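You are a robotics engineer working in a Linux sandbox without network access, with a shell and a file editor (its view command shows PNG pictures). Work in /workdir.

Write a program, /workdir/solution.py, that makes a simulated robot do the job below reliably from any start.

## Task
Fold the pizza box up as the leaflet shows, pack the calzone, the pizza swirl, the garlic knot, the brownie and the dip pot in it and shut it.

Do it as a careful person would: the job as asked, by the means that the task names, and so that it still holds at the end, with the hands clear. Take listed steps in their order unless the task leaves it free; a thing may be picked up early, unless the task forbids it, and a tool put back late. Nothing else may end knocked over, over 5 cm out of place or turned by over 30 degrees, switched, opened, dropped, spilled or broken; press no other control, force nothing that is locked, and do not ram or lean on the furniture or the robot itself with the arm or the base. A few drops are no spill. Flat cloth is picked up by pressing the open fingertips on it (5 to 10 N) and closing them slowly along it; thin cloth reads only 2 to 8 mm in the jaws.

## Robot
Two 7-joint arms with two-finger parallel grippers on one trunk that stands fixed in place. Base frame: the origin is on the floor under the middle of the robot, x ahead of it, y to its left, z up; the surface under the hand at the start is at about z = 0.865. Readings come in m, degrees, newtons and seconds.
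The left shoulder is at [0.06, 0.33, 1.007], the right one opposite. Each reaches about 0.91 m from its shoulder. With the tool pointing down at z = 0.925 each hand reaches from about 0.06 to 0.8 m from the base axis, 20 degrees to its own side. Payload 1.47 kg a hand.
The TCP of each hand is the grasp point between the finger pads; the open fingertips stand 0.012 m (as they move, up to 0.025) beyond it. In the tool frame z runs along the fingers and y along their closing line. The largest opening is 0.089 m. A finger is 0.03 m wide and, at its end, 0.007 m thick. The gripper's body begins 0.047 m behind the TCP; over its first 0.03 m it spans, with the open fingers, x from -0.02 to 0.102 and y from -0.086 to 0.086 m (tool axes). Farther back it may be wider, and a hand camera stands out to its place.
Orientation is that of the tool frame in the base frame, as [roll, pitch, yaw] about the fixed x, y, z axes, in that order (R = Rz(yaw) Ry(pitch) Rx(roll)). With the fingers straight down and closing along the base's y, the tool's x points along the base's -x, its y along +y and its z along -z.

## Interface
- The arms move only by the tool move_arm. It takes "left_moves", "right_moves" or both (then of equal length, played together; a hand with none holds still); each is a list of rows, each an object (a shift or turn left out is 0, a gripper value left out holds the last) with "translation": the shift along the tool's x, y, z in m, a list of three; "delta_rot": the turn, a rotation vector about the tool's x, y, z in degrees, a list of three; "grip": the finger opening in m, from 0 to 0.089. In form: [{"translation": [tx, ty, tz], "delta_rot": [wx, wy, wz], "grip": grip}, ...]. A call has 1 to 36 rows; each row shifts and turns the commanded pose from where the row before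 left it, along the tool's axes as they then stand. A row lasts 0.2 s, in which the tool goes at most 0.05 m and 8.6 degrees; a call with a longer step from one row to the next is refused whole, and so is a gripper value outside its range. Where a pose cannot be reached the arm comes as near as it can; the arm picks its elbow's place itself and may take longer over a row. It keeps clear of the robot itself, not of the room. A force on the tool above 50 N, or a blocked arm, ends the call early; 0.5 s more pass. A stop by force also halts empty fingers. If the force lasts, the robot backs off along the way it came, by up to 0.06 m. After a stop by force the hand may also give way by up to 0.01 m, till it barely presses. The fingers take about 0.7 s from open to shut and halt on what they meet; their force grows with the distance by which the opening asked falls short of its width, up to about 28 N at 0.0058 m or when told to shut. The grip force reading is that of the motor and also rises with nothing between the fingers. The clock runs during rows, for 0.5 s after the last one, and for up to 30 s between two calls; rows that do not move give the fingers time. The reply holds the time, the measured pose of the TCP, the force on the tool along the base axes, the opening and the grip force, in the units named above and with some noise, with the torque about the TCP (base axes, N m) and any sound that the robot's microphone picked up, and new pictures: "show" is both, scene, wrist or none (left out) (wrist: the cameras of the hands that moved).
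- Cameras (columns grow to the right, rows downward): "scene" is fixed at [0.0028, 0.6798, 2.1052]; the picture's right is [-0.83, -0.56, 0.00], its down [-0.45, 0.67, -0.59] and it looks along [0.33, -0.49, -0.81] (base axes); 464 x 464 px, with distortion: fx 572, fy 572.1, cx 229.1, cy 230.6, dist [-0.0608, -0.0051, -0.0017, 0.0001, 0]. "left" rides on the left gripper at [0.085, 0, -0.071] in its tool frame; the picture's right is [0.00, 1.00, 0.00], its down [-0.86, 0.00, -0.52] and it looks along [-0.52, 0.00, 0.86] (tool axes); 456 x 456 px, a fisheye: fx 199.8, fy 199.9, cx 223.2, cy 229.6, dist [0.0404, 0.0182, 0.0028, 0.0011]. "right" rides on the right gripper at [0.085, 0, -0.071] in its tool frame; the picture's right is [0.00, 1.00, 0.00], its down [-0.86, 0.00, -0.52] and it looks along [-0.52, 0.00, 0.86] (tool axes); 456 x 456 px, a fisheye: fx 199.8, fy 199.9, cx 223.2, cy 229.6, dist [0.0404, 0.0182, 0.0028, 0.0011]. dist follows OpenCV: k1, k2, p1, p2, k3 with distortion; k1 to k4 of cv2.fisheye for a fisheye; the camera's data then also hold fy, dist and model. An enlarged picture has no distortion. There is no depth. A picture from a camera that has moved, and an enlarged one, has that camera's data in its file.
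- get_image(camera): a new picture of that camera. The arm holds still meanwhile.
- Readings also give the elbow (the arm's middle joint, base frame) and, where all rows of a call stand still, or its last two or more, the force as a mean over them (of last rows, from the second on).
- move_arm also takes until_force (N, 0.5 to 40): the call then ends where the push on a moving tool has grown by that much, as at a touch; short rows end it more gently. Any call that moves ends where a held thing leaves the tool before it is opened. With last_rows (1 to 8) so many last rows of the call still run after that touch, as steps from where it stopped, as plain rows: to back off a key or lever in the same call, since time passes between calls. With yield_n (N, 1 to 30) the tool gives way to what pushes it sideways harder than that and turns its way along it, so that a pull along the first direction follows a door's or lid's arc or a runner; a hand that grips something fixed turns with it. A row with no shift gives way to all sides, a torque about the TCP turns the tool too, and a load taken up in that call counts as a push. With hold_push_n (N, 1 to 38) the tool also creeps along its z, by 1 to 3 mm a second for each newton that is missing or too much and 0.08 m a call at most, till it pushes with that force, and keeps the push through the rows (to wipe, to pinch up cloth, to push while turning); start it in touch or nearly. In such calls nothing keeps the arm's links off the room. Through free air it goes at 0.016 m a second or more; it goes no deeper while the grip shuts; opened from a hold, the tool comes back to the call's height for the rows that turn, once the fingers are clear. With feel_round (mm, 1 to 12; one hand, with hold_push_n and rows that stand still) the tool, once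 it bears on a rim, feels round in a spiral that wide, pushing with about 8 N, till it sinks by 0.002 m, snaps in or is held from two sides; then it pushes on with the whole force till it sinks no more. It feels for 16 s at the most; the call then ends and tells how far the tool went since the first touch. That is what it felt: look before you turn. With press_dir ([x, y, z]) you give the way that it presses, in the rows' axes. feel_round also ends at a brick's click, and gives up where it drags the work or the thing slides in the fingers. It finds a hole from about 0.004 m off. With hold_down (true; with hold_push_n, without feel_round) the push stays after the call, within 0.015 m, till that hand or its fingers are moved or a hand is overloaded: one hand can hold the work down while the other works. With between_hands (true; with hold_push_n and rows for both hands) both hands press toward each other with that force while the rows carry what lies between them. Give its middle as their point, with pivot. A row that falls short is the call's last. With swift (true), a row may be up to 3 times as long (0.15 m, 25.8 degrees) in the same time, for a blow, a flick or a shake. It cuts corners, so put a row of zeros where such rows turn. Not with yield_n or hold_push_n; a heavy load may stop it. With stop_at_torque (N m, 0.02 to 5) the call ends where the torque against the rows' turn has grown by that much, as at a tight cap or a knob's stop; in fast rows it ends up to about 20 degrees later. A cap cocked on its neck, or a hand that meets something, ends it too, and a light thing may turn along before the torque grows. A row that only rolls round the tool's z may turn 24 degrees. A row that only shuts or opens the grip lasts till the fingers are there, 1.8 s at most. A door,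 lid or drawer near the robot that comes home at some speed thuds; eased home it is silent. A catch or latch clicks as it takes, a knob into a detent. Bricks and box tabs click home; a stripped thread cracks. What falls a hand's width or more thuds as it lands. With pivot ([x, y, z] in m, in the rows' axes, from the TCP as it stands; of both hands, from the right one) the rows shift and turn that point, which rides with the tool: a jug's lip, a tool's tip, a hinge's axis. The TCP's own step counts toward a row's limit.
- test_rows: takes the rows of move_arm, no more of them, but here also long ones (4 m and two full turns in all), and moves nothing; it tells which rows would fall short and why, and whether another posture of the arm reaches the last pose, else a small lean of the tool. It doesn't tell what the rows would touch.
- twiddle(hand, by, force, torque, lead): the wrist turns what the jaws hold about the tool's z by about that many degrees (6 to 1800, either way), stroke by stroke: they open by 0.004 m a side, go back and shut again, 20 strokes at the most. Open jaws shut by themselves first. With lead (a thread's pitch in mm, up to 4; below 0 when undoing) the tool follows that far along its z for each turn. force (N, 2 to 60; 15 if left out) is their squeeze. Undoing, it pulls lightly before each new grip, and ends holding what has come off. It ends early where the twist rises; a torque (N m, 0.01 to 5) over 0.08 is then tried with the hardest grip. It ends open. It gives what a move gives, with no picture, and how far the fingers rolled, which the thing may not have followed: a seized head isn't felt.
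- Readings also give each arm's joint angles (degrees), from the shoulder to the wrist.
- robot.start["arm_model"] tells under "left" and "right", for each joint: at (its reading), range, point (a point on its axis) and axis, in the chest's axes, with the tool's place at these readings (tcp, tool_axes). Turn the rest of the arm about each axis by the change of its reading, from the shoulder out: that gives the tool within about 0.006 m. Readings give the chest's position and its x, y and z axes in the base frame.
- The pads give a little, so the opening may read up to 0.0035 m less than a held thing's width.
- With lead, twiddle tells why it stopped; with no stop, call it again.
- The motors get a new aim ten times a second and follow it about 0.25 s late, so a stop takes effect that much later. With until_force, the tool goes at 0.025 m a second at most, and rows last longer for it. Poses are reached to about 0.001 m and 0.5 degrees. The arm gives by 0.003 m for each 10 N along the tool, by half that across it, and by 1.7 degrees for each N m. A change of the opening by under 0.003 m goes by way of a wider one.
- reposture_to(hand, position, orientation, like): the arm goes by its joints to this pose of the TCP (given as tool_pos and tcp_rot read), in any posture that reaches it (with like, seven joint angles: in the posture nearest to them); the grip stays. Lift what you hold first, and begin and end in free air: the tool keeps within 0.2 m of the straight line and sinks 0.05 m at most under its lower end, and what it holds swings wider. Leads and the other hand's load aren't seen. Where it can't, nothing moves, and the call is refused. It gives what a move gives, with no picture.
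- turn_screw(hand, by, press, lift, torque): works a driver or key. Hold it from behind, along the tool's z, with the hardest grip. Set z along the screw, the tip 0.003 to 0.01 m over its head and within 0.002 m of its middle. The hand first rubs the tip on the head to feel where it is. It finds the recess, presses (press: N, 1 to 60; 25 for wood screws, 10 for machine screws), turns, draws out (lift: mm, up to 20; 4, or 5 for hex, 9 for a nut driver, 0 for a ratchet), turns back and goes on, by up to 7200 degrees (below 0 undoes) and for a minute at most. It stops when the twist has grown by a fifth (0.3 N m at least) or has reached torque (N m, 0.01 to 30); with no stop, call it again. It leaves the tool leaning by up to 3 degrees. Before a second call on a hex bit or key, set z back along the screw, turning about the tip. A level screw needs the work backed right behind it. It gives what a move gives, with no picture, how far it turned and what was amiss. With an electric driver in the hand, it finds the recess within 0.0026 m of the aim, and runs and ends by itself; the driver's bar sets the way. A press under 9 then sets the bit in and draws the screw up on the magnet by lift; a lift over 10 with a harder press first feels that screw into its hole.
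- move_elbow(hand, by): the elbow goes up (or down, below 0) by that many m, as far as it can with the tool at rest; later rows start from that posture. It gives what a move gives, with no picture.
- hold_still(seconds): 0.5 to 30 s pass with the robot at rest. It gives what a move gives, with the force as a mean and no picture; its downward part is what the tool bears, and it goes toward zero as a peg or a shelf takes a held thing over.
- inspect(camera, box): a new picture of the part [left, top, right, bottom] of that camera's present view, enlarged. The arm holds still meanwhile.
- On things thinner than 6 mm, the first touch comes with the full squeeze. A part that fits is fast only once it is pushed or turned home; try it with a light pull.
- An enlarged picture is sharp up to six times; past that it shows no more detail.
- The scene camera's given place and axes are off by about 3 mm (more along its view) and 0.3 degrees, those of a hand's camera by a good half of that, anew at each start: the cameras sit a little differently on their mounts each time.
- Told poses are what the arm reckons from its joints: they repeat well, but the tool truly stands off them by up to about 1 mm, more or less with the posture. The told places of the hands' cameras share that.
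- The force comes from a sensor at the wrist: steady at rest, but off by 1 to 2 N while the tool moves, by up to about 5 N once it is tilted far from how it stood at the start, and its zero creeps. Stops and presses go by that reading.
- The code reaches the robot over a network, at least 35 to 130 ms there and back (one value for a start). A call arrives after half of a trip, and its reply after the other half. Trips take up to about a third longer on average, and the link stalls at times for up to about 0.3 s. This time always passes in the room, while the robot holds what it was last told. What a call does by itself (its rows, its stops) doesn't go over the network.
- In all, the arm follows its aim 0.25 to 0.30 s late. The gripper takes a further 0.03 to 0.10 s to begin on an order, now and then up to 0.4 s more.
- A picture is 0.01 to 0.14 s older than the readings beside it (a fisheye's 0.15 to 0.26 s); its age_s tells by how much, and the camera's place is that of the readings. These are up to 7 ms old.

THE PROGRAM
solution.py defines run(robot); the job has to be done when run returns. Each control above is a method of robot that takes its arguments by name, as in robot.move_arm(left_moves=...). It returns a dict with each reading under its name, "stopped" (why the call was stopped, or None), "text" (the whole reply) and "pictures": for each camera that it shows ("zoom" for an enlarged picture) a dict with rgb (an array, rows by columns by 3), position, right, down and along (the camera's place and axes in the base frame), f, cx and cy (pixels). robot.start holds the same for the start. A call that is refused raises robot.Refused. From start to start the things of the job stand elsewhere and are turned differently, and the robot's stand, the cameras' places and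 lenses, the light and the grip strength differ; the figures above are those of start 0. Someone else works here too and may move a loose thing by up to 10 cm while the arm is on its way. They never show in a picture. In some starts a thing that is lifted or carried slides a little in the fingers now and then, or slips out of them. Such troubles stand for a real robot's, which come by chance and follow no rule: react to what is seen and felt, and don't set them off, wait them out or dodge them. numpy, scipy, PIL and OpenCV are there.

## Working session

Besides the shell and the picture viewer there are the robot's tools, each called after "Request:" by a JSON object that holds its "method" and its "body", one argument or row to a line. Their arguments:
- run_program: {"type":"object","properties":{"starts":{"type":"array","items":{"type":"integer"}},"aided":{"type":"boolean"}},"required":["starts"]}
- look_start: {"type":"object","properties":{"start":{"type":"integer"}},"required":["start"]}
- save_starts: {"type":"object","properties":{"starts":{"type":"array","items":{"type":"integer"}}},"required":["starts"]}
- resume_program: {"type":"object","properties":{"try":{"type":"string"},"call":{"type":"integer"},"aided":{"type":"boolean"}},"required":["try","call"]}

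Start 0 reads:
time_s: 0.0
left_tool_pos: [0.37, 0.2781, 1.0968]
left_tcp_rot: [-180.0, 0.0, -180.0]
left_force: [0.0, 0.0, 0.0]
left_moment: [0.0, 0.0, 0.0]
left_finger_gap: 0.0887
left_finger_force: 0.1
left_joint angles: [64.8, -42.7, -35.4, 123.1, -23.2, 93.6, -144.3]
left_elbow: [0.016, 0.494, 1.2509]
right_tool_pos: [0.3892, -0.0464, 1.1294]
right_tcp_rot: [-179.9, -0.1, 180.0]
right_force: [0.0, 0.0, 0.0]
right_moment: [0.0, 0.0, 0.0]
right_finger_gap: 0.0887
right_finger_force: 0.0
right_joint angles: [36.7, -7.2, 3.7, 98.1, 0.4, 89.3, -139.7]
right_elbow: [0.0698, -0.3179, 1.3041]
chest position: [0.0001, 0.0001, 1.0068]
chest axes: [[1.0, -0.0002, 0.0], [0.0002, 1.0, 0.0], [0.0, 0.0, 1.0]]
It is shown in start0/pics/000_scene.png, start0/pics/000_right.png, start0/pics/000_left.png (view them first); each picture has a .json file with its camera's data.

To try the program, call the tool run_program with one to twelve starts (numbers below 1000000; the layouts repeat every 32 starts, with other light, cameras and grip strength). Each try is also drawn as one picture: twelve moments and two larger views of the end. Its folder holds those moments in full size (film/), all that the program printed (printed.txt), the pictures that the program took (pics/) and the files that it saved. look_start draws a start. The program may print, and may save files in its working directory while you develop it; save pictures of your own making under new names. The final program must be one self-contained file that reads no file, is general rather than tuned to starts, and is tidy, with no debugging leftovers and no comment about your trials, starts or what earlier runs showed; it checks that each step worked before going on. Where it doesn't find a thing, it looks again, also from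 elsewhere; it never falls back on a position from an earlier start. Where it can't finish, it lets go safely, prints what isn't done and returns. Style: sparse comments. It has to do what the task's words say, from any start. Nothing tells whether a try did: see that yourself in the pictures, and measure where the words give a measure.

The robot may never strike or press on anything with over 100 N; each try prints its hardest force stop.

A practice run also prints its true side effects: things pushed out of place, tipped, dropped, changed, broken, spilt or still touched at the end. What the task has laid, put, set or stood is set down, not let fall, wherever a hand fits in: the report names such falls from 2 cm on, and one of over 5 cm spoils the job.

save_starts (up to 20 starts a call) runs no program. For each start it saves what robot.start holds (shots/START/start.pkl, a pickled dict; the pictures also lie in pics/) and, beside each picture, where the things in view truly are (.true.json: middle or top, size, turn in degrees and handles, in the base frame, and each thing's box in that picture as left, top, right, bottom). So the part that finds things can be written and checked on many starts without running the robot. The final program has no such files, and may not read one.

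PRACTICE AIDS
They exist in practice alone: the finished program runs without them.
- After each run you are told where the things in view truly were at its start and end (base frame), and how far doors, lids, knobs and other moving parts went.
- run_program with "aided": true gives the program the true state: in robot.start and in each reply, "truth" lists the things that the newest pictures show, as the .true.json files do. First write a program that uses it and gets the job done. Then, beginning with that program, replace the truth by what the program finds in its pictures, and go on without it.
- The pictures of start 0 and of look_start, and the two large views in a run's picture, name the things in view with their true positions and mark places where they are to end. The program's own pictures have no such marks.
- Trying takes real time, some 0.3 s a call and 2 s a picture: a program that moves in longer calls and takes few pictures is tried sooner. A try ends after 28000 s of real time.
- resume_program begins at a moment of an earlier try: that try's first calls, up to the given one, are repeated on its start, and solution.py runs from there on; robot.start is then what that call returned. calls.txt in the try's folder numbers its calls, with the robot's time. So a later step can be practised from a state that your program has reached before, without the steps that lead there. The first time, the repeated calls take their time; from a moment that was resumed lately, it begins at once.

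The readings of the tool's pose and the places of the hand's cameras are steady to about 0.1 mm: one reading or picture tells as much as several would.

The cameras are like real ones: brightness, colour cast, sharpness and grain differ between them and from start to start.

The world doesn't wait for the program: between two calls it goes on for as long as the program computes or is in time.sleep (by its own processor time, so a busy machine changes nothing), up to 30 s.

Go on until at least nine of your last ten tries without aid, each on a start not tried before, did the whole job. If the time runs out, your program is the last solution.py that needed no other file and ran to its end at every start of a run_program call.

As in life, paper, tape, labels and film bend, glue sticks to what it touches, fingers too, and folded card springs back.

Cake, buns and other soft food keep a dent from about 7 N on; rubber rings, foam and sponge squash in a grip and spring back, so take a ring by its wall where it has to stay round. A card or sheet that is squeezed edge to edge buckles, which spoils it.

```bash
cd /workdir; ls -laR . | head -50; cat start0/pics/*.json; nproc; free -g; python3 -c "import cv2, scipy, numpy; print(cv2.__version__, scipy.__version__, numpy.__version__)"
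```

```text
.:
total 16
drwxr-xr-x  4 agent agent 4096 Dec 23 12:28 .
drwxr-xr-x 22 root  root  4096 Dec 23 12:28 ..
drwxr-xr-x  2 agent agent 4096 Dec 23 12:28 pics
drwxr-xr-x  3 agent agent 4096 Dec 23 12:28 start0

./pics:
total 8
drwxr-xr-x 2 agent agent 4096 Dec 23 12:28 .
drwxr-xr-x 4 agent agent 4096 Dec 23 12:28 ..

./start0:
total 12
drwxr-xr-x 3 agent agent 4096 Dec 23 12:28 .
drwxr-xr-x 4 agent agent 4096 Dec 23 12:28 ..
drwxr-xr-x 2 agent agent 4096 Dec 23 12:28 pics

./start0/pics:
total 840
drwxr-xr-x 2 agent agent   4096 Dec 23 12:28 .
drwxr-xr-x 3 agent agent   4096 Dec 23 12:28 ..
-rw-r--r-- 1 agent agent    271 Jan  1  1970 000_left.json
-rw-r--r-- 1 agent agent 247581 Jan  1  1970 000_left.png
-rw-r--r-- 1 agent agent    271 Jan  1  1970 000_right.json
-rw-r--r-- 1 agent agent 293918 Jan  1  1970 000_right.png
-rw-r--r-- 1 agent agent    276 Jan  1  1970 000_scene.json
-rw-r--r-- 1 agent agent 291288 Jan  1  1970 000_scene.png
{"position": [0.2842, 0.2775, 1.1672], "right": [0.0017, 1.0, 0.0003], "down": [0.8561, -0.0015, 0.5169], "along": [0.5169, -0.0007, -0.8561], "f": 199.8, "cx": 223.2, "cy": 229.6, "fy": 199.9, "dist": [0.0404, 0.0182, 0.0028, 0.0011], "model": "fisheye", "age_s": 0.225}{"position": [0.3045, -0.0464, 1.2009], "right": [0.0005, 1.0, -0.0023], "down": [0.8569, 0.0007, 0.5154], "along": [0.5154, -0.0022, -0.8569], "f": 199.8, "cx": 223.2, "cy": 229.6, "fy": 199.9, "dist": [0.0404, 0.0182, 0.0028, 0.0011], "model": "fisheye", "age_s": 0.22}{"position": [0.0028, 0.6798, 2.1052], "right": [-0.8269, -0.5623, 0.0], "down": [-0.454, 0.6675, -0.5902], "along": [0.3319, -0.488, -0.8073], "f": 572.0, "cx": 229.1, "cy": 230.6, "fy": 572.1, "dist": [-0.0608, -0.0051, -0.0017, 0.0001, 0], "model": "radial", "age_s": 0.04}2
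               total        used        free      shared  buff/cache   available
Mem:               3           0           3           0           0           3
Swap:              0           0           0
4.12.0 1.16.1 2.3.5
```

View /workdir/start0/pics/000_scene.png

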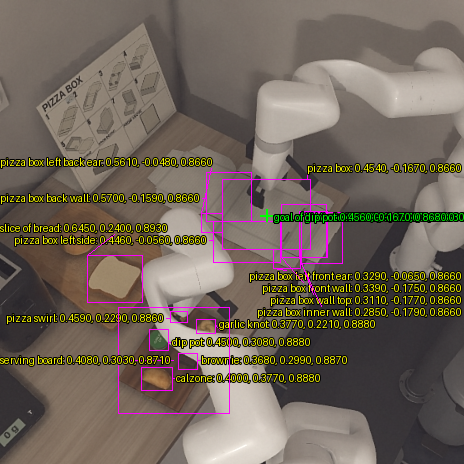

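View /workdir/start0/pics/000_right.png

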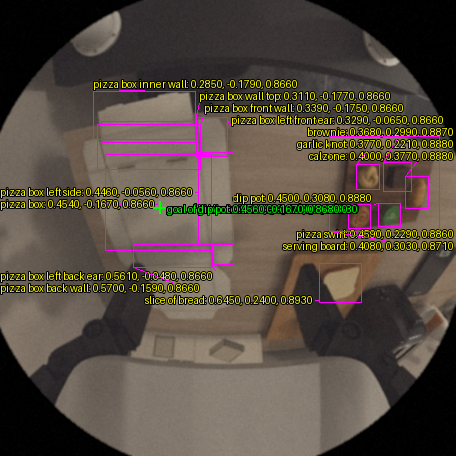

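View /workdir/start0/pics/000_left.png

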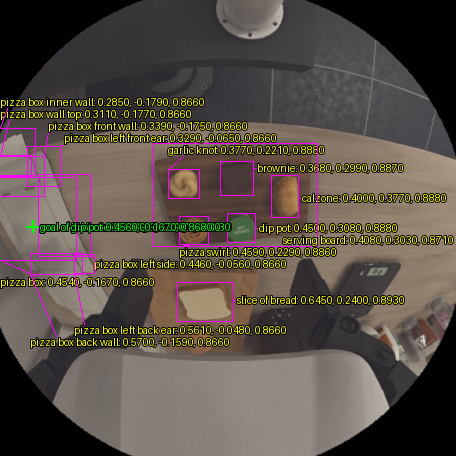

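Request:
{"method": "save_starts", "body": {
  "starts": [0,1,2,3,4,5,6,7,8,9,10,11,12,13,14,15,16,17,18,19]
}}

```text
shots/0: start.pkl, pics/000_scene.true.json, pics/000_right.true.json, pics/000_left.true.json
shots/1: start.pkl, pics/000_scene.true.json, pics/000_right.true.json, pics/000_left.true.json
shots/2: start.pkl, pics/000_scene.true.json, pics/000_right.true.json, pics/000_left.true.json
shots/3: start.pkl, pics/000_scene.true.json, pics/000_right.true.json, pics/000_left.true.json
shots/4: start.pkl, pics/000_scene.true.json, pics/000_right.true.json, pics/000_left.true.json
shots/5: start.pkl, pics/000_scene.true.json, pics/000_right.true.json, pics/000_left.true.json
shots/6: start.pkl, pics/000_scene.true.json, pics/000_right.true.json, pics/000_left.true.json
shots/7: start.pkl, pics/000_scene.true.json, pics/000_right.true.json, pics/000_left.true.json
shots/8: start.pkl, pics/000_scene.true.json, pics/000_right.true.json, pics/000_left.true.json
shots/9: start.pkl, pics/000_scene.true.json, pics/000_right.true.json, pics/000_left.true.json
shots/10: start.pkl, pics/000_scene.true.json, pics/000_right.true.json, pics/000_left.true.json
shots/11: start.pkl, pics/000_scene.true.json, pics/000_right.true.json, pics/000_left.true.json
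shots/12: start.pkl, pics/000_scene.true.json, pics/000_right.true.json, pics/000_left.true.json
shots/13: start.pkl, pics/000_scene.true.json, pics/000_right.true.json, pics/000_left.true.json
shots/14: start.pkl, pics/000_scene.true.json, pics/000_right.true.json, pics/000_left.true.json
shots/15: start.pkl, pics/000_scene.true.json, pics/000_right.true.json, pics/000_left.true.json
shots/16: start.pkl, pics/000_scene.true.json, pics/000_right.true.json, pics/000_left.true.json
shots/17: start.pkl, pics/000_scene.true.json, pics/000_right.true.json, pics/000_left.true.json
shots/18: start.pkl, pics/000_scene.true.json, pics/000_right.true.json, pics/000_left.true.json
shots/19: start.pkl, pics/000_scene.true.json, pics/000_right.true.json, pics/000_left.true.json
```

Request:
{"method": "save_starts", "body": {
  "starts": [20,21,22,23,24,25,26,27,28,29,30,31]
}}

```text
shots/20: start.pkl, pics/000_scene.true.json, pics/000_right.true.json, pics/000_left.true.json
shots/21: start.pkl, pics/000_scene.true.json, pics/000_right.true.json, pics/000_left.true.json
shots/22: start.pkl, pics/000_scene.true.json, pics/000_right.true.json, pics/000_left.true.json
shots/23: start.pkl, pics/000_scene.true.json, pics/000_right.true.json, pics/000_left.true.json
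shots/24: start.pkl, pics/000_scene.true.json, pics/000_right.true.json, pics/000_left.true.json
shots/25: start.pkl, pics/000_scene.true.json, pics/000_right.true.json, pics/000_left.true.json
shots/26: start.pkl, pics/000_scene.true.json, pics/000_right.true.json, pics/000_left.true.json
shots/27: start.pkl, pics/000_scene.true.json, pics/000_right.true.json, pics/000_left.true.json
shots/28: start.pkl, pics/000_scene.true.json, pics/000_right.true.json, pics/000_left.true.json
shots/29: start.pkl, pics/000_scene.true.json, pics/000_right.true.json, pics/000_left.true.json
shots/30: start.pkl, pics/000_scene.true.json, pics/000_right.true.json, pics/000_left.true.json
shots/31: start.pkl, pics/000_scene.true.json, pics/000_right.true.json, pics/000_left.true.json
```

```bash
cd /workdir; ls shots/0 shots/0/pics; cat shots/0/pics/000_scene.true.json; echo; cat shots/0/pics/000_right.true.json; echo; python3 -c "
import pickle
d=pickle.load(open('shots/0/start.pkl','rb'))
for k,v in d.items():
    if k=='pictures':
        for c,p in v.items(): print(c,{a:(b if a!='rgb' else b.shape) for a,b in p.items()})
    else: print(k,repr(v))
"; pip list 2>/dev/null
```

```text
shots/0:
pics
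start.pkl

shots/0/pics:
000_left.json
000_left.png
000_left.true.json
000_right.json
000_right.png
000_right.true.json
000_scene.json
000_scene.png
000_scene.true.json
{"time_s": 0.0, "things": [{"name": "pizza box", "centre": [0.454, -0.167, 0.866], "size": [0.173, 0.183, 0.003], "yaw": -86.0, "tilt": 0, "foot_top_z": [0.865, 0.868], "box": [222, 179, 310, 249]}, {"name": "calzone", "centre": [0.4, 0.377, 0.888], "size": [0.07, 0.041, 0.022], "yaw": 11.0, "tilt": 0, "foot_top_z": [0.877, 0.899], "box": [141, 367, 172, 390]}, {"name": "pizza box inside", "top": [0.456, -0.167, 0.868], "size": [0.146, 0.146], "yaw": -86.0}, {"name": "pizza swirl", "centre": [0.459, 0.229, 0.886], "size": [0.048, 0.048, 0.019], "yaw": -79.0, "tilt": 0, "foot_top_z": [0.877, 0.896], "box": [170, 311, 187, 322]}, {"name": "garlic knot", "centre": [0.377, 0.221, 0.888], "size": [0.043, 0.043, 0.022], "yaw": -79.0, "tilt": 0, "foot_top_z": [0.877, 0.898], "box": [196, 319, 215, 333]}, {"name": "brownie", "centre": [0.368, 0.299, 0.887], "size": [0.042, 0.042, 0.02], "yaw": -79.0, "tilt": 0, "foot_top_z": [0.877, 0.897], "box": [178, 353, 197, 369]}, {"name": "dip pot", "centre": [0.45, 0.308, 0.888], "size": [0.047, 0.047, 0.022], "yaw": -79.0, "tilt": 0, "foot_top_z": [0.877, 0.899], "box": [149, 329, 168, 350]}, {"name": "serving board", "centre": [0.408, 0.303, 0.871], "size": [0.24, 0.16, 0.012], "yaw": -83.0, "tilt": 0, "foot_top_z": [0.865, 0.877], "box": [118, 307, 229, 413]}, {"name": "pizza box left side", "centre": [0.446, -0.056, 0.866], "moves": "turns", "axis": [1.0, 0.07, 0.0], "pivot": [0.448, -0.08, 0.866], "now": 0.0, "shut_open": [90.0, 0.0], "box": [213, 221, 280, 262]}, {"name": "pizza box left front ear", "centre": [0.329, -0.065, 0.866], "handles": [[0.307, -0.076, 0.866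]], "moves": "turns", "axis": [-0.07, 1.0, 0.0], "pivot": [0.358, -0.062, 0.866], "now": -0.0, "shut_open": [90.0, 0.0], "box": [273, 249, 300, 268]}, {"name": "pizza box front wall", "centre": [0.339, -0.175, 0.866], "moves": "turns", "axis": [-0.07, 1.0, 0.0], "pivot": [0.363, -0.173, 0.866], "now": -0.0, "shut_open": [90.0, 0.0], "box": [281, 204, 326, 257]}, {"name": "pizza box wall top", "centre": [0.311, -0.177, 0.866], "moves": "turns", "axis": [-0.07, 1.0, 0.0], "pivot": [0.315, -0.177, 0.866], "now": -0.0, "shut_open": [90.0, 0.0], "box": [299, 211, 327, 257]}, {"name": "pizza box inner wall", "centre": [0.285, -0.179, 0.866], "handles": [[0.269, -0.18, 0.866]], "moves": "turns", "axis": [-0.07, 1.0, 0.0], "pivot": [0.308, -0.177, 0.866], "now": -0.0, "shut_open": [90.0, 0.0], "box": [301, 212, 342, 263]}, {"name": "pizza box left back ear", "centre": [0.561, -0.048, 0.866], "handles": [[0.583, -0.057, 0.866]], "moves": "turns", "axis": [0.07, -1.0, 0.0], "pivot": [0.534, -0.05, 0.866], "now": 0.0, "shut_open": [90.0, 0.0], "box": [201, 213, 222, 232]}, {"name": "pizza box back wall", "centre": [0.57, -0.159, 0.866], "moves": "turns", "axis": [0.07, -1.0, 0.0], "pivot": [0.546, -0.16, 0.866], "now": -0.0, "shut_open": [90.0, 0.0], "box": [206, 172, 251, 221]}, {"name": "slice of bread", "centre": [0.645, 0.24, 0.893], "size": [0.111, 0.115, 0.013], "yaw": -80.0, "tilt": 0, "foot_top_z": [0.887, 0.9], "box": [87, 255, 142, 302]}]}
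{"time_s": 0.0, "things": [{"name": "pizza box", "centre": [0.454, -0.167, 0.866], "size": [0.173, 0.183, 0.003], "yaw": -86.0, "tilt": 0, "foot_top_z": [0.865, 0.868], "box": [105, 154, 211, 250]}, {"name": "calzone", "centre": [0.4, 0.377, 0.888], "size": [0.07, 0.041, 0.022], "yaw": 11.0, "tilt": 0, "foot_top_z": [0.877, 0.899], "box": [405, 176, 428, 208]}, {"name": "pizza box inside", "top": [0.456, -0.167, 0.868], "size": [0.146, 0.146], "yaw": -86.0}, {"name": "pizza swirl", "centre": [0.459, 0.229, 0.886], "size": [0.048, 0.048, 0.019], "yaw": -79.0, "tilt": 0, "foot_top_z": [0.877, 0.896], "box": [348, 204, 370, 228]}, {"name": "garlic knot", "centre": [0.377, 0.221, 0.888], "size": [0.043, 0.043, 0.022], "yaw": -79.0, "tilt": 0, "foot_top_z": [0.877, 0.898], "box": [356, 164, 379, 189]}, {"name": "brownie", "centre": [0.368, 0.299, 0.887], "size": [0.042, 0.042, 0.02], "yaw": -79.0, "tilt": 0, "foot_top_z": [0.877, 0.897], "box": [383, 162, 411, 191]}, {"name": "dip pot", "centre": [0.45, 0.308, 0.888], "size": [0.047, 0.047, 0.022], "yaw": -79.0, "tilt": 0, "foot_top_z": [0.877, 0.899], "box": [378, 203, 400, 226]}, {"name": "serving board", "centre": [0.408, 0.303, 0.871], "size": [0.24, 0.16, 0.012], "yaw": -83.0, "tilt": 0, "foot_top_z": [0.865, 0.877], "box": [329, 136, 439, 231]}, {"name": "pizza box left side", "centre": [0.446, -0.056, 0.866], "moves": "turns", "axis": [1.0, 0.07, 0.0], "pivot": [0.448, -0.08, 0.866], "now": 0.0, "shut_open": [90.0, 0.0], "box": [198, 152, 233, 244]}, {"name": "pizza box left front ear", "centre": [0.329, -0.065, 0.866], "handles": [[0.307, -0.076, 0.866]], "moves": "turns", "axis": [-0.07, 1.0, 0.0], "pivot": [0.358, -0.062, 0.866], "now": -0.0, "shut_open": [90.0, 0.0], "box": [196, 117, 227, 156]}, {"name": "pizza box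 front wall", "centre": [0.339, -0.175, 0.866], "moves": "turns", "axis": [-0.07, 1.0, 0.0], "pivot": [0.363, -0.173, 0.866], "now": -0.0, "shut_open": [90.0, 0.0], "box": [97, 124, 200, 169]}, {"name": "pizza box wall top", "centre": [0.311, -0.177, 0.866], "moves": "turns", "axis": [-0.07, 1.0, 0.0], "pivot": [0.315, -0.177, 0.866], "now": -0.0, "shut_open": [90.0, 0.0], "box": [101, 121, 195, 142]}, {"name": "pizza box inner wall", "centre": [0.285, -0.179, 0.866], "handles": [[0.269, -0.18, 0.866]], "moves": "turns", "axis": [-0.07, 1.0, 0.0], "pivot": [0.308, -0.177, 0.866], "now": -0.0, "shut_open": [90.0, 0.0], "box": [93, 91, 195, 139]}, {"name": "pizza box left back ear", "centre": [0.561, -0.048, 0.866], "handles": [[0.583, -0.057, 0.866]], "moves": "turns", "axis": [0.07, -1.0, 0.0], "pivot": [0.534, -0.05, 0.866], "now": 0.0, "shut_open": [90.0, 0.0], "box": [211, 243, 233, 264]}, {"name": "pizza box back wall", "centre": [0.57, -0.159, 0.866], "moves": "turns", "axis": [0.07, -1.0, 0.0], "pivot": [0.546, -0.16, 0.866], "now": -0.0, "shut_open": [90.0, 0.0], "box": [133, 244, 212, 267]}, {"name": "slice of bread", "centre": [0.645, 0.24, 0.893], "size": [0.111, 0.115, 0.013], "yaw": -80.0, "tilt": 0, "foot_top_z": [0.887, 0.9], "box": [319, 263, 361, 302]}]}
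stopped None
text 'time_s: 0.0\nleft_tool_pos: [0.37, 0.2781, 1.0968]\nleft_tcp_rot: [-180.0, 0.0, -180.0]\nleft_force: [0.0, 0.0, 0.0]\nleft_moment: [0.0, 0.0, 0.0]\nleft_finger_gap: 0.0887\nleft_finger_force: 0.1\nleft_joint angles: [64.8, -42.7, -35.4, 123.1, -23.2, 93.6, -144.3]\nleft_elbow: [0.016, 0.494, 1.2509]\nright_tool_pos: [0.3892, -0.0464, 1.1294]\nright_tcp_rot: [-179.9, -0.1, 180.0]\nright_force: [0.0, 0.0, 0.0]\nright_moment: [0.0, 0.0, 0.0]\nright_finger_gap: 0.0887\nright_finger_force: 0.0\nright_joint angles: [36.7, -7.2, 3.7, 98.1, 0.4, 89.3, -139.7]\nright_elbow: [0.0698, -0.3179, 1.3041]\nchest position: [0.0001, 0.0001, 1.0068]\nchest axes: [[1.0, -0.0002, 0.0], [0.0002, 1.0, 0.0], [0.0, 0.0, 1.0]]'
time_s 0.0
left_tool_pos [0.37, 0.2781, 1.0968]
left_tcp_rot [-180.0, 0.0, -180.0]
left_force [0.0, 0.0, 0.0]
left_moment [0.0, 0.0, 0.0]
left_finger_gap 0.0887
left_finger_force 0.1
left_joint angles [64.8, -42.7, -35.4, 123.1, -23.2, 93.6, -144.3]
left_elbow [0.016, 0.494, 1.2509]
right_tool_pos [0.3892, -0.0464, 1.1294]
right_tcp_rot [-179.9, -0.1, 180.0]
right_force [0.0, 0.0, 0.0]
right_moment [0.0, 0.0, 0.0]
right_finger_gap 0.0887
right_finger_force 0.0
right_joint angles [36.7, -7.2, 3.7, 98.1, 0.4, 89.3, -139.7]
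right_elbow [0.0698, -0.3179, 1.3041]
chest position [0.0001, 0.0001, 1.0068]
chest axes [[1.0, -0.0002, 0.0], [0.0002, 1.0, 0.0], [0.0, 0.0, 1.0]]
scene {'position': array([0.0028, 0.6798, 2.1052]), 'right': array([-0.8269, -0.5623,  0.    ]), 'down': array([-0.454 ,  0.6675, -0.5902]), 'along': array([ 0.3319, -0.488 , -0.8073]), 'f': 572.0, 'cx': 229.1, 'cy': 230.6, 'fy': 572.1, 'dist': array([-0.0608, -0.0051, -0.0017,  0.0001,  0.    ]), 'model': 'radial', 'age_s': 0.04, 'rgb': (464, 464, 3)}
right {'position': array([ 0.3045, -0.0464,  1.2009]), 'right': array([ 5.0e-04,  1.0e+00, -2.3e-03]), 'down': array([8.569e-01, 7.000e-04, 5.154e-01]), 'along': array([ 0.5154, -0.0022, -0.8569]), 'f': 199.8, 'cx': 223.2, 'cy': 229.6, 'fy': 199.9, 'dist': array([0.0404, 0.0182, 0.0028, 0.0011]), 'model': 'fisheye', 'age_s': 0.22, 'rgb': (456, 456, 3)}
left {'position': array([0.2842, 0.2775, 1.1672]), 'right': array([1.7e-03, 1.0e+00, 3.0e-04]), 'down': array([ 0.8561, -0.0015,  0.5169]), 'along': array([ 5.169e-01, -7.000e-04, -8.561e-01]), 'f': 199.8, 'cx': 223.2, 'cy': 229.6, 'fy': 199.9, 'dist': array([0.0404, 0.0182, 0.0028, 0.0011]), 'model': 'fisheye', 'age_s': 0.225, 'rgb': (456, 456, 3)}
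arm_model {'left': {'at': [64.8, -42.75, -35.4, 123.09, -23.25, 93.62, -144.33], 'range': [[-175.0, 175.0], [-116.0, 118.0], [-175.0, 175.0], [-3.0, 181.0], [-175.0, 175.0], [-95.0, 178.0], [-175.0, 175.0]], 'point': [[0.06, 0.33, 0.0], [0.06, 0.33, 0.0], [-0.0247, 0.51, 0.2152], [0.0162, 0.4945, 0.2442], [0.308, 0.3224, 0.3368], [0.308, 0.3224, 0.3368], [0.3697, 0.2781, 0.2397]], 'axis': [[0.0, 0.0, -1.0], [0.9048, 0.4258, 0.0], [0.289, -0.6142, -0.7343], [0.5564, 0.732, -0.3932], [-0.8105, 0.5824, -0.0627], [0.5835, 0.8121, 0.0008], [-0.0001, -0.0009, 1.0]], 'slides': [False, False, False, False, False, False, False], 'tcp': [0.3697, 0.2783, 0.0899], 'tool_axes': [[-1.0, 0.0005, -0.0001], [0.0005, 1.0, 0.0009], [0.0001, 0.0009, -1.0]]}, 'right': {'at': [36.71, -7.2, 3.68, 98.06, 0.45, 89.27, -139.69], 'range': [[-175.0, 175.0], [-116.0, 118.0], [-175.0, 175.0], [-3.0, 181.0], [-175.0, 175.0], [-95.0, 178.0], [-175.0, 175.0]], 'point': [[0.06, -0.33, 0.0], [0.06, -0.33, 0.0], [0.0306, -0.352, 0.2907], [0.0702, -0.3182, 0.2973], [0.3317, -0.0952, 0.3695], [0.3317, -0.0952, 0.3695], [0.3894, -0.0461, 0.2723]], 'axis': [[0.0, 0.0, 1.0], [-0.5978, 0.8016, 0.0], [-0.1005, -0.0749, 0.9921], [-0.6476, 0.7619, -0.008], [0.762, 0.6474, -0.0152], [-0.6475, 0.762, -0.0002], [-0.0017, -0.0018, -1.0]], 'slides': [False, False, False, False, False, False, False], 'tcp': [0.3892, -0.0464, 0.1225], 'tool_axes': [[-1.0, -0.0008, 0.0017], [-0.0008, 1.0, -0.0018], [-0.0017, -0.0018, -1.0]]}}
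```

```bash
cd /workdir; mkdir -p tools view; cat > tools/mont.py <<'E'
import sys
from PIL import Image, ImageDraw
def mont(files, out, cols=4, size=None, labels=None):
    ims=[Image.open(f).convert('RGB') if isinstance(f,str) else Image.fromarray(f) for f in files]
    if size: ims=[i.resize((size,int(size*i.height/i.width)),Image.LANCZOS) for i in ims]
    w=max(i.width for i in ims);h=max(i.height for i in ims)
    rows=(len(ims)+cols-1)//cols
    M=Image.new('RGB',(w*cols,h*rows))
    for k,i in enumerate(ims):
        M.paste(i,((k%cols)*w,(k//cols)*h))
        lab=labels[k] if labels else (files[k].split('/')[-1] if isinstance(files[k],str) else str(k))
        ImageDraw.Draw(M).text(((k%cols)*w+3,(k//cols)*h+3),lab,fill=(255,255,0))
    M.save(out)
if __name__=='__main__':
    out=sys.argv[1];cols=int(sys.argv[2]);size=int(sys.argv[3]);mont(sys.argv[4:],out,cols,size or None)
E
python3 - <<'E'
import sys;sys.path.insert(0,'tools')
from mont import mont
mont([f'shots/{i}/pics/000_scene.png' for i in range(16)],'view/a.png',4,400,[str(i) for i in range(16)])
mont([f'shots/{i}/pics/000_scene.png' for i in range(16,32)],'view/b.png',4,400,[str(i) for i in range(16,32)])
import json
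for i in range(32):
    T={}
    for c in ['scene','left','right']:
        for t in json.load(open(f'shots/{i}/pics/000_{c}.true.json'))['things']: T[t['name']]=t
    b=T.get('pizza box');s=T.get('serving board')
    print(i,b and (b['centre'],b['size'],b['yaw']),s and (s['centre'],s['yaw']),[n for n in T if not n.startswith('pizza box') and n not in('calzone','pizza swirl','garlic knot','brownie','dip pot','serving board')])
E
```

```text
0 ([0.454, -0.167, 0.866], [0.173, 0.183, 0.003], -86.0) ([0.408, 0.303, 0.871], -83.0) ['slice of bread']
1 ([0.497, -0.105, 0.866], [0.173, 0.183, 0.003], -81.0) None []
2 ([0.478, -0.191, 0.866], [0.173, 0.183, 0.003], -77.0) ([0.364, 0.081, 0.871], -81.0) []
3 ([0.465, -0.267, 0.866], [0.173, 0.183, 0.003], -82.0) ([0.422, 0.089, 0.871], -100.0) ['slice of bread']
4 ([0.513, -0.164, 0.866], [0.173, 0.183, 0.003], -107.0) ([0.487, 0.171, 0.871], 92.0) []
5 ([0.434, -0.132, 0.866], [0.173, 0.183, 0.003], -77.0) ([0.344, 0.193, 0.871], -89.0) ['slice of bread']
6 ([0.528, -0.212, 0.866], [0.173, 0.183, 0.003], -83.0) ([0.404, 0.093, 0.871], 93.0) []
7 ([0.4, -0.161, 0.866], [0.173, 0.183, 0.003], -59.0) ([0.39, 0.223, 0.871], -92.0) []
8 ([0.46, -0.071, 0.866], [0.173, 0.183, 0.003], -89.0) ([0.358, 0.214, 0.871], 73.0) ['slice of bread']
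9 ([0.507, -0.07, 0.866], [0.173, 0.183, 0.003], -82.0) None []
10 ([0.481, -0.191, 0.866], [0.173, 0.183, 0.003], -99.0) ([0.377, 0.144, 0.871], 104.0) ['slice of bread']
11 ([0.474, -0.239, 0.866], [0.173, 0.183, 0.003], -66.0) ([0.403, 0.053, 0.871], -92.0) []
12 ([0.551, -0.32, 0.866], [0.173, 0.183, 0.003], -75.0) ([0.519, -0.002, 0.871], -75.0) ['slice of bread']
13 ([0.508, -0.215, 0.866], [0.173, 0.183, 0.003], -75.0) ([0.472, 0.11, 0.871], -85.0) []
14 ([0.527, -0.24, 0.866], [0.173, 0.183, 0.003], -61.0) ([0.467, 0.128, 0.871], -95.0) []
15 ([0.443, -0.168, 0.866], [0.173, 0.183, 0.003], -102.0) ([0.426, 0.102, 0.871], -98.0) []
16 ([0.509, -0.239, 0.866], [0.173, 0.183, 0.003], -114.0) ([0.426, 0.067, 0.871], -102.0) ['slice of bread']
17 ([0.473, -0.182, 0.866], [0.173, 0.183, 0.003], -78.0) ([0.485, 0.153, 0.871], -99.0) []
18 ([0.428, -0.23, 0.866], [0.173, 0.183, 0.003], -85.0) ([0.363, 0.2, 0.871], 113.0) []
19 ([0.476, -0.103, 0.866], [0.173, 0.183, 0.003], -96.0) None []
20 ([0.366, -0.21, 0.866], [0.173, 0.183, 0.003], -99.0) ([0.388, 0.063, 0.871], 88.0) []
21 ([0.558, -0.221, 0.866], [0.173, 0.183, 0.003], -96.0) ([0.479, 0.203, 0.871], -99.0) []
22 ([0.443, -0.174, 0.866], [0.173, 0.183, 0.003], -84.0) ([0.364, 0.096, 0.871], -90.0) ['slice of bread']
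23 ([0.561, -0.266, 0.866], [0.173, 0.183, 0.003], -105.0) ([0.518, 0.118, 0.871], -72.0) []
24 ([0.509, -0.15, 0.866], [0.173, 0.183, 0.003], -67.0) ([0.438, 0.195, 0.871], -95.0) ['slice of bread', 'toaster browning dial']
25 ([0.523, -0.114, 0.866], [0.173, 0.183, 0.003], -73.0) ([0.411, 0.157, 0.871], -91.0) ['slice of bread']
26 ([0.467, -0.222, 0.866], [0.173, 0.183, 0.003], -98.0) ([0.372, 0.126, 0.871], -77.0) ['slice of bread']
27 ([0.48, -0.286, 0.866], [0.173, 0.183, 0.003], -67.0) ([0.486, 0.029, 0.871], 86.0) []
28 ([0.569, -0.313, 0.866], [0.173, 0.183, 0.003], -61.0) ([0.462, 0.011, 0.871], -93.0) ['slice of bread']
29 ([0.496, -0.224, 0.866], [0.173, 0.183, 0.003], -114.0) ([0.465, 0.146, 0.871], -99.0) []
30 ([0.592, -0.263, 0.866], [0.173, 0.183, 0.003], -110.0) ([0.565, 0.156, 0.871], -110.0) []
31 ([0.53, -0.027, 0.866], [0.173, 0.183, 0.003], -82.0) ([0.427, 0.336, 0.871], -101.0) []
```

View /workdir/view/a.png

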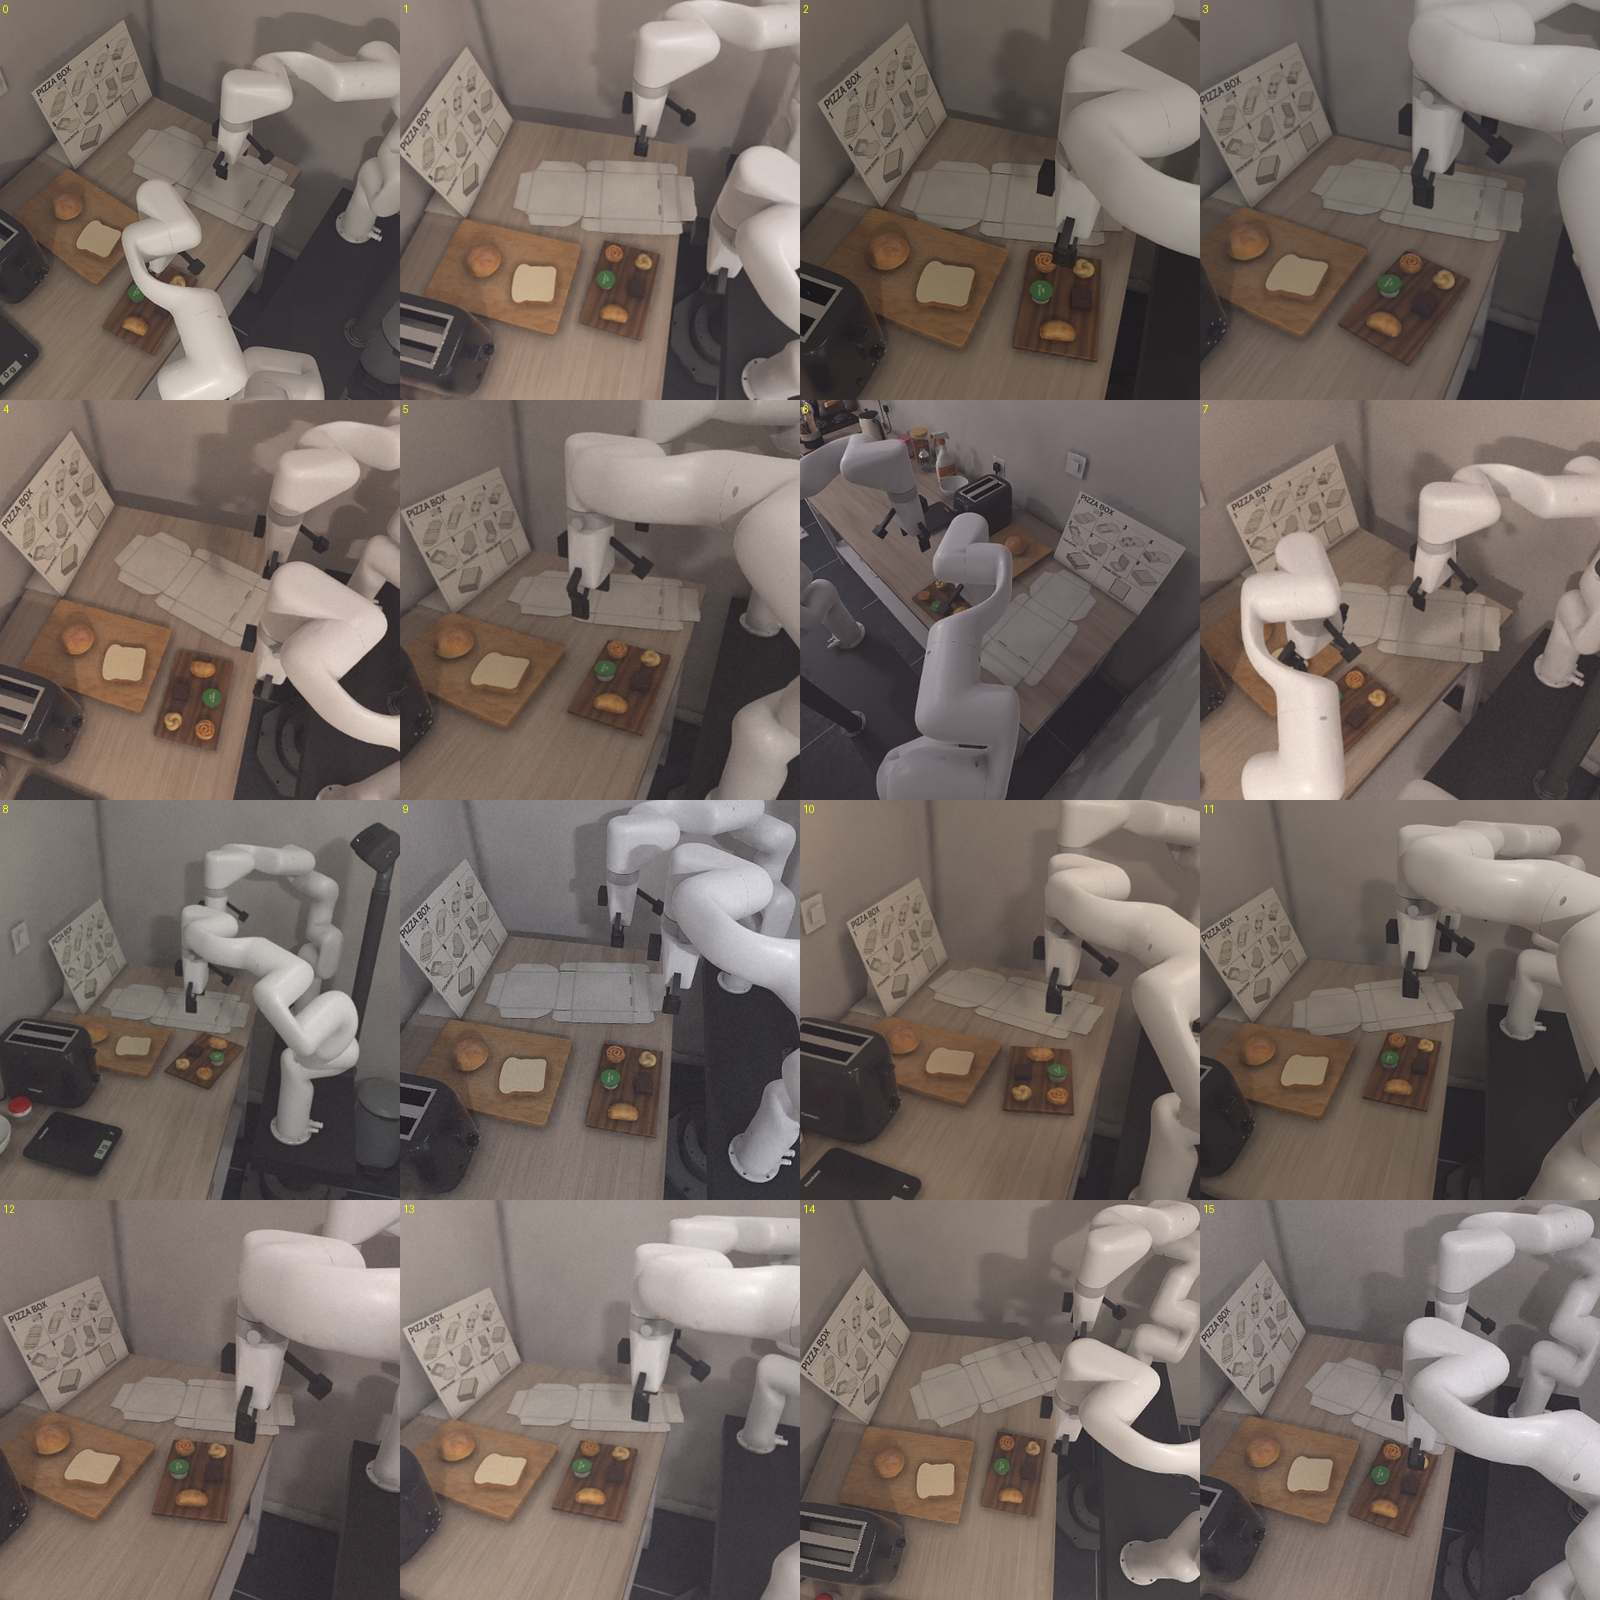

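```bash
cd /workdir; cat > solution.py <<'E'
import numpy as np
from PIL import Image
def run(robot):
    for i,b in enumerate([[30,20,185,190],[30,60,110,140],[85,25,165,105],[60,100,140,190],[110,70,190,150],[140,130,350,280],[140,130,250,240],[240,170,350,280]]):
        r=robot.inspect(camera='scene',box=b)
        print(r['text'])
        print({k:(v if k!='rgb' else v.shape) for k,v in r['pictures']['zoom'].items()})
    r=robot.inspect(camera='right',box=[70,80,300,330])
    print({k:(v if k!='rgb' else v.shape) for k,v in r['pictures']['zoom'].items()})
    print(robot.start['truth'])
    print([a for a in dir(robot)])
E
```

```text
(no output)
```

Request:
{"method": "run_program", "body": {
  "starts": [0],
  "aided": true
}}

```text
start 0: the program ran to its end; ended at 1 s after 9 calls; force stops 0; side effects: none; picture: runs/003_start0/film.png
truly, at the start (base frame, m): pizza box middle [0.454, -0.167, 0.866], turned -86.0 degrees; calzone middle [0.4, 0.377, 0.888], turned 11.0 degrees; pizza box inside top [0.456, -0.167, 0.868], turned -86.0 degrees; pizza swirl middle [0.459, 0.229, 0.886], turned -79.0 degrees; garlic knot middle [0.377, 0.221, 0.888], turned -79.0 degrees; brownie middle [0.368, 0.299, 0.887], turned -79.0 degrees; dip pot middle [0.45, 0.308, 0.888], turned -79.0 degrees; serving board middle [0.408, 0.303, 0.871], turned -83.0 degrees; pizza box left side middle [0.446, -0.056, 0.866], turned to 0.0 degrees (shut 90.0, open 0.0); pizza box left front ear middle [0.329, -0.065, 0.866], turned to -0.0 degrees (shut 90.0, open 0.0); pizza box front wall middle [0.339, -0.175, 0.866], turned to -0.0 degrees (shut 90.0, open 0.0); pizza box wall top middle [0.311, -0.177, 0.866], turned to -0.0 degrees (shut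 90.0, open 0.0); pizza box inner wall middle [0.285, -0.179, 0.866], turned to -0.0 degrees (shut 90.0, open 0.0); pizza box left back ear middle [0.561, -0.048, 0.866], turned to 0.0 degrees (shut 90.0, open 0.0); pizza box back wall middle [0.57, -0.159, 0.866], turned to -0.0 degrees (shut 90.0, open 0.0); slice of bread middle [0.645, 0.24, 0.893], turned -80.0 degrees
truly, at the end (base frame, m): pizza box middle [0.454, -0.167, 0.866], turned -86.0 degrees; calzone middle [0.4, 0.377, 0.888], turned 11.0 degrees; pizza box inside top [0.456, -0.167, 0.868], turned -86.0 degrees; pizza swirl middle [0.459, 0.229, 0.886], turned -79.0 degrees; garlic knot middle [0.377, 0.221, 0.888], turned -79.0 degrees; brownie middle [0.368, 0.299, 0.887], turned -79.0 degrees; dip pot middle [0.45, 0.308, 0.888], turned -79.0 degrees; serving board middle [0.408, 0.303, 0.871], turned -83.0 degrees; pizza box left side middle [0.446, -0.056, 0.866], turned to 0.0 degrees (shut 90.0, open 0.0); pizza box left front ear middle [0.329, -0.065, 0.866], turned to -0.0 degrees (shut 90.0, open 0.0); pizza box front wall middle [0.339, -0.175, 0.866], turned to -0.0 degrees (shut 90.0, open 0.0); pizza box wall top middle [0.311, -0.177, 0.866], turned to -0.0 degrees (shut 90.0, open 0.0); pizza box inner wall middle [0.285, -0.179, 0.866], turned to -0.0 degrees (shut 90.0, open 0.0); pizza box left back ear middle [0.561, -0.048, 0.866], turned to 0.0 degrees (shut 90.0, open 0.0); pizza box back wall middle [0.57, -0.159, 0.866], turned to -0.0 degrees (shut 90.0, open 0.0); slice of bread middle [0.645, 0.24, 0.893], turned -80.0 degrees
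truly, parts that move: pizza box left side turns from 90 (shut) to 0 (open) degrees: 0 at the start, 0 to 0 on the way, 0 at the end; pizza box left front ear turns from 90 (shut) to 0 (open) degrees: -0 at the start, -0 to -0 on the way, -0 at the end; pizza box front wall turns from 90 (shut) to 0 (open) degrees: -0 at the start, -0 to -0 on the way, -0 at the end; pizza box wall top turns from 90 (shut) to 0 (open) degrees: -0 at the start, -0 to -0 on the way, -0 at the end; pizza box inner wall turns from 90 (shut) to 0 (open) degrees: -0 at the start, -0 to -0 on the way, -0 at the end; pizza box left back ear turns from 90 (shut) to 0 (open) degrees: 0 at the start, 0 to 0 on the way, 0 at the end; pizza box back wall turns from 90 (shut) to 0 (open) degrees: -0 at the start, -0 to -0 on the way, -0 at the end
043, 0.043, 0.022], 'yaw': -79.0, 'tilt': 0, 'foot_top_z': [0.877, 0.898]}, {'name': 'brownie', 'centre': [0.368, 0.299, 0.887], 'size': [0.042, 0.042, 0.02], 'yaw': -79.0, 'tilt': 0, 'foot_top_z': [0.877, 0.897]}, {'name': 'dip pot', 'centre': [0.45, 0.308, 0.888], 'size': [0.047, 0.047, 0.022], 'yaw': -79.0, 'tilt': 0, 'foot_top_z': [0.877, 0.899]}, {'name': 'serving board', 'centre': [0.408, 0.303, 0.871], 'size': [0.24, 0.16, 0.012], 'yaw': -83.0, 'tilt': 0, 'foot_top_z': [0.865, 0.877]}, {'name': 'pizza box left side', 'centre': [0.446, -0.056, 0.866], 'moves': 'turns', 'axis': [1.0, 0.07, 0.0], 'pivot': [0.448, -0.08, 0.866], 'now': 0.0, 'shut_open': [90.0, 0.0]}, {'name': 'pizza box left front ear', 'centre': [0.329, -0.065, 0.866], 'handles': [[0.307, -0.076, 0.866]], 'moves': 'turns', 'axis': [-0.07, 1.0, 0.0], 'pivot': [0.358, -0.062, 0.866], 'now': -0.0, 'shut_open': [90.0, 0.0]}, {'name': 'pizza box front wall', 'centre': [0.339, -0.175, 0.866],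 'moves': 'turns', 'axis': [-0.07, 1.0, 0.0], 'pivot': [0.363, -0.173, 0.866], 'now': -0.0, 'shut_open': [90.0, 0.0]}, {'name': 'pizza box wall top', 'centre': [0.311, -0.177, 0.866], 'moves': 'turns', 'axis': [-0.07, 1.0, 0.0], 'pivot': [0.315, -0.177, 0.866], 'now': -0.0, 'shut_open': [90.0, 0.0]}, {'name': 'pizza box inner wall', 'centre': [0.285, -0.179, 0.866], 'handles': [[0.269, -0.18, 0.866]], 'moves': 'turns', 'axis': [-0.07, 1.0, 0.0], 'pivot': [0.308, -0.177, 0.866], 'now': -0.0, 'shut_open': [90.0, 0.0]}, {'name': 'pizza box left back ear', 'centre': [0.561, -0.048, 0.866], 'handles': [[0.583, -0.057, 0.866]], 'moves': 'turns', 'axis': [0.07, -1.0, 0.0], 'pivot': [0.534, -0.05, 0.866], 'now': 0.0, 'shut_open': [90.0, 0.0]}, {'name': 'pizza box back wall', 'centre': [0.57, -0.159, 0.866], 'moves': 'turns', 'axis': [0.07, -1.0, 0.0], 'pivot': [0.546, -0.16, 0.866], 'now': -0.0, 'shut_open': [90.0, 0.0]}, {'name': 'slice of bread', 'centre': [0.645, 0.24, 0.893], 'size': [0.111, 0.115, 0.013], 'yaw': -80.0, 'tilt': 0, 'foot_top_z': [0.887, 0.9]}]
['Refused', '__class__', '__delattr__', '__dict__', '__dir__', '__doc__', '__eq__', '__firstlineno__', '__format__', '__ge__', '__getattr__', '__getattribute__', '__getstate__', '__gt__', '__hash__', '__init__', '__init_subclass__', '__le__', '__lt__', '__module__', '__ne__', '__new__', '__reduce__', '__reduce_ex__', '__repr__', '__setattr__', '__sizeof__', '__static_attributes__', '__str__', '__subclasshook__', '__weakref__', '_answer', '_n', 'start']
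```

```bash
cd /workdir; ls -R runs | head -60; head -c 2500 runs/003_start0/printed.txt; cat runs/003_start0/calls.txt
```

```text
runs:
003_start0

runs/003_start0:
calls.txt
film
film.png
pics
printed.txt
solution.py

runs/003_start0/film:
00_0s.png
01_0s.png
02_0s.png
03_0s.png
04_0s.png
05_0s.png
06_1s.png
07_1s.png
08_1s.png
09_1s.png
10_1s.png
11_1s.png

runs/003_start0/pics:
000_left.json
000_left.png
000_right.json
000_right.png
000_scene.json
000_scene.png
001_zoom.json
001_zoom.png
002_zoom.json
002_zoom.png
003_zoom.json
003_zoom.png
004_zoom.json
004_zoom.png
005_zoom.json
005_zoom.png
006_zoom.json
006_zoom.png
007_zoom.json
007_zoom.png
008_zoom.json
008_zoom.png
009_zoom.json
009_zoom.png
2.68 times; it has an f, cx and cy of its own
{'position': array([0.0028, 0.6798, 2.1052]), 'right': array([-0.8269, -0.5623,  0.    ]), 'down': array([-0.454 ,  0.6675, -0.5902]), 'along': array([ 0.3319, -0.488 , -0.8073]), 'f': 1534.7, 'cx': 562.3, 'cy': 572.9, 'age_s': 0.023, 'rgb': (464, 464, 3)}
5.66 times; it has an f, cx and cy of its own
{'position': array([0.0028, 0.6798, 2.1052]), 'right': array([-0.8269, -0.5623,  0.    ]), 'down': array([-0.454 ,  0.6675, -0.5902]), 'along': array([ 0.3319, -0.488 , -0.8073]), 'f': 3235.8, 'cx': 1140.2, 'cy': 976.8, 'age_s': 0.05, 'rgb': (464, 464, 3)}
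5.68 times; it has an f, cx and cy of its own
{'position': array([0.0028, 0.6798, 2.1052]), 'right': array([-0.8269, -0.5623,  0.    ]), 'down': array([-0.454 ,  0.6675, -0.5902]), 'along': array([ 0.3319, -0.488 , -0.8073]), 'f': 3249.0, 'cx': 828.5, 'cy': 1179.2, 'age_s': 0.054, 'rgb': (464, 464, 3)}
5.11 times; it has an f, cx and cy of its own
{'position': array([0.0028, 0.6798, 2.1052]), 'right': array([-0.8269, -0.5623,  0.    ]), 'down': array([-0.454 ,  0.6675, -0.5902]), 'along': array([ 0.3319, -0.488 , -0.8073]), 'f': 2921.8, 'cx': 895.1, 'cy': 671.5, 'age_s': 0.024, 'rgb': (464, 464, 3)}
5.74 times; it has an f, cx and cy of its own
{'position': array([0.0028, 0.6798, 2.1052]), 'right': array([-0.8269, -0.5623,  0.    ]), 'down': array([-0.454 ,  0.6675, -0.5902]), 'along': array([ 0.3319, -0.488 , -0.8073]), 'f': 3282.8, 'cx': 688.2, 'cy': 926.9, 'age_s': 0.051, 'rgb': (464, 464, 3)}
2.20 times; it has an f, cx and cy of its own
{'position': array([0.0028, 0.6798, 2.1052]), 'right': array([-0.8269, -0.5623,  0.    ]), 'down': array([-0.454 ,  0.6675, -0.5902]), 'along': array([ 0.3319, -0.488 , -0.8073]), 'f': 1259.5, 'cx': 196.6, 'cy': 288.4, 'age_s': 0.054, 'rgb': (464, 464, 3)}
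4.21 times; it has an f, cx and cy of its own
{'position': array([0.0028, 0.6798, 2.1052]), 'right': array([-0.8269, -0.5623,  0.    ]), 'down': array([-0.454 ,  0.6675, -0.5902]), 'along': array([ 0.3319, -0.488 , -0.8073]), 'f': 2407.7, 'cx': 375.9, 'cy': 424.4, 'age_s': 0.024, 'rgb': (464, 464, 3)}
4.20 times; it has an f, cx and cy of its own
{'position': array([0.0028, 0.6798, 2.1052]), 'right': array([-0.8269, -0.5623,  0.    ]), 'down': array([-0.454 ,  0.6675, -0.5902]), 'along': array([ 0.3319, -0.488 , -0.8073]), 'f': 2404.1, 'cx': -45.9, 'cy': 255.2, 'age_s': 0.038, 'rgb': (464, 464, 3)}
{'position': array([ 0.3045, -0.0463,  1.2008]), 'right': array([ 3.0e-04, 1 0.1 s inspect
2 0.1 s inspect
3 0.2 s inspect
4 0.3 s inspect
5 0.4 s inspect
6 0.5 s inspect
7 0.6 s inspect
8 0.6 s inspect
9 0.7 s inspect
```

```bash
cd /workdir; python3 tools/mont.py view/a.png 3 600 runs/003_start0/pics/00[1-9]_zoom.png
```

```text
(no output)
```

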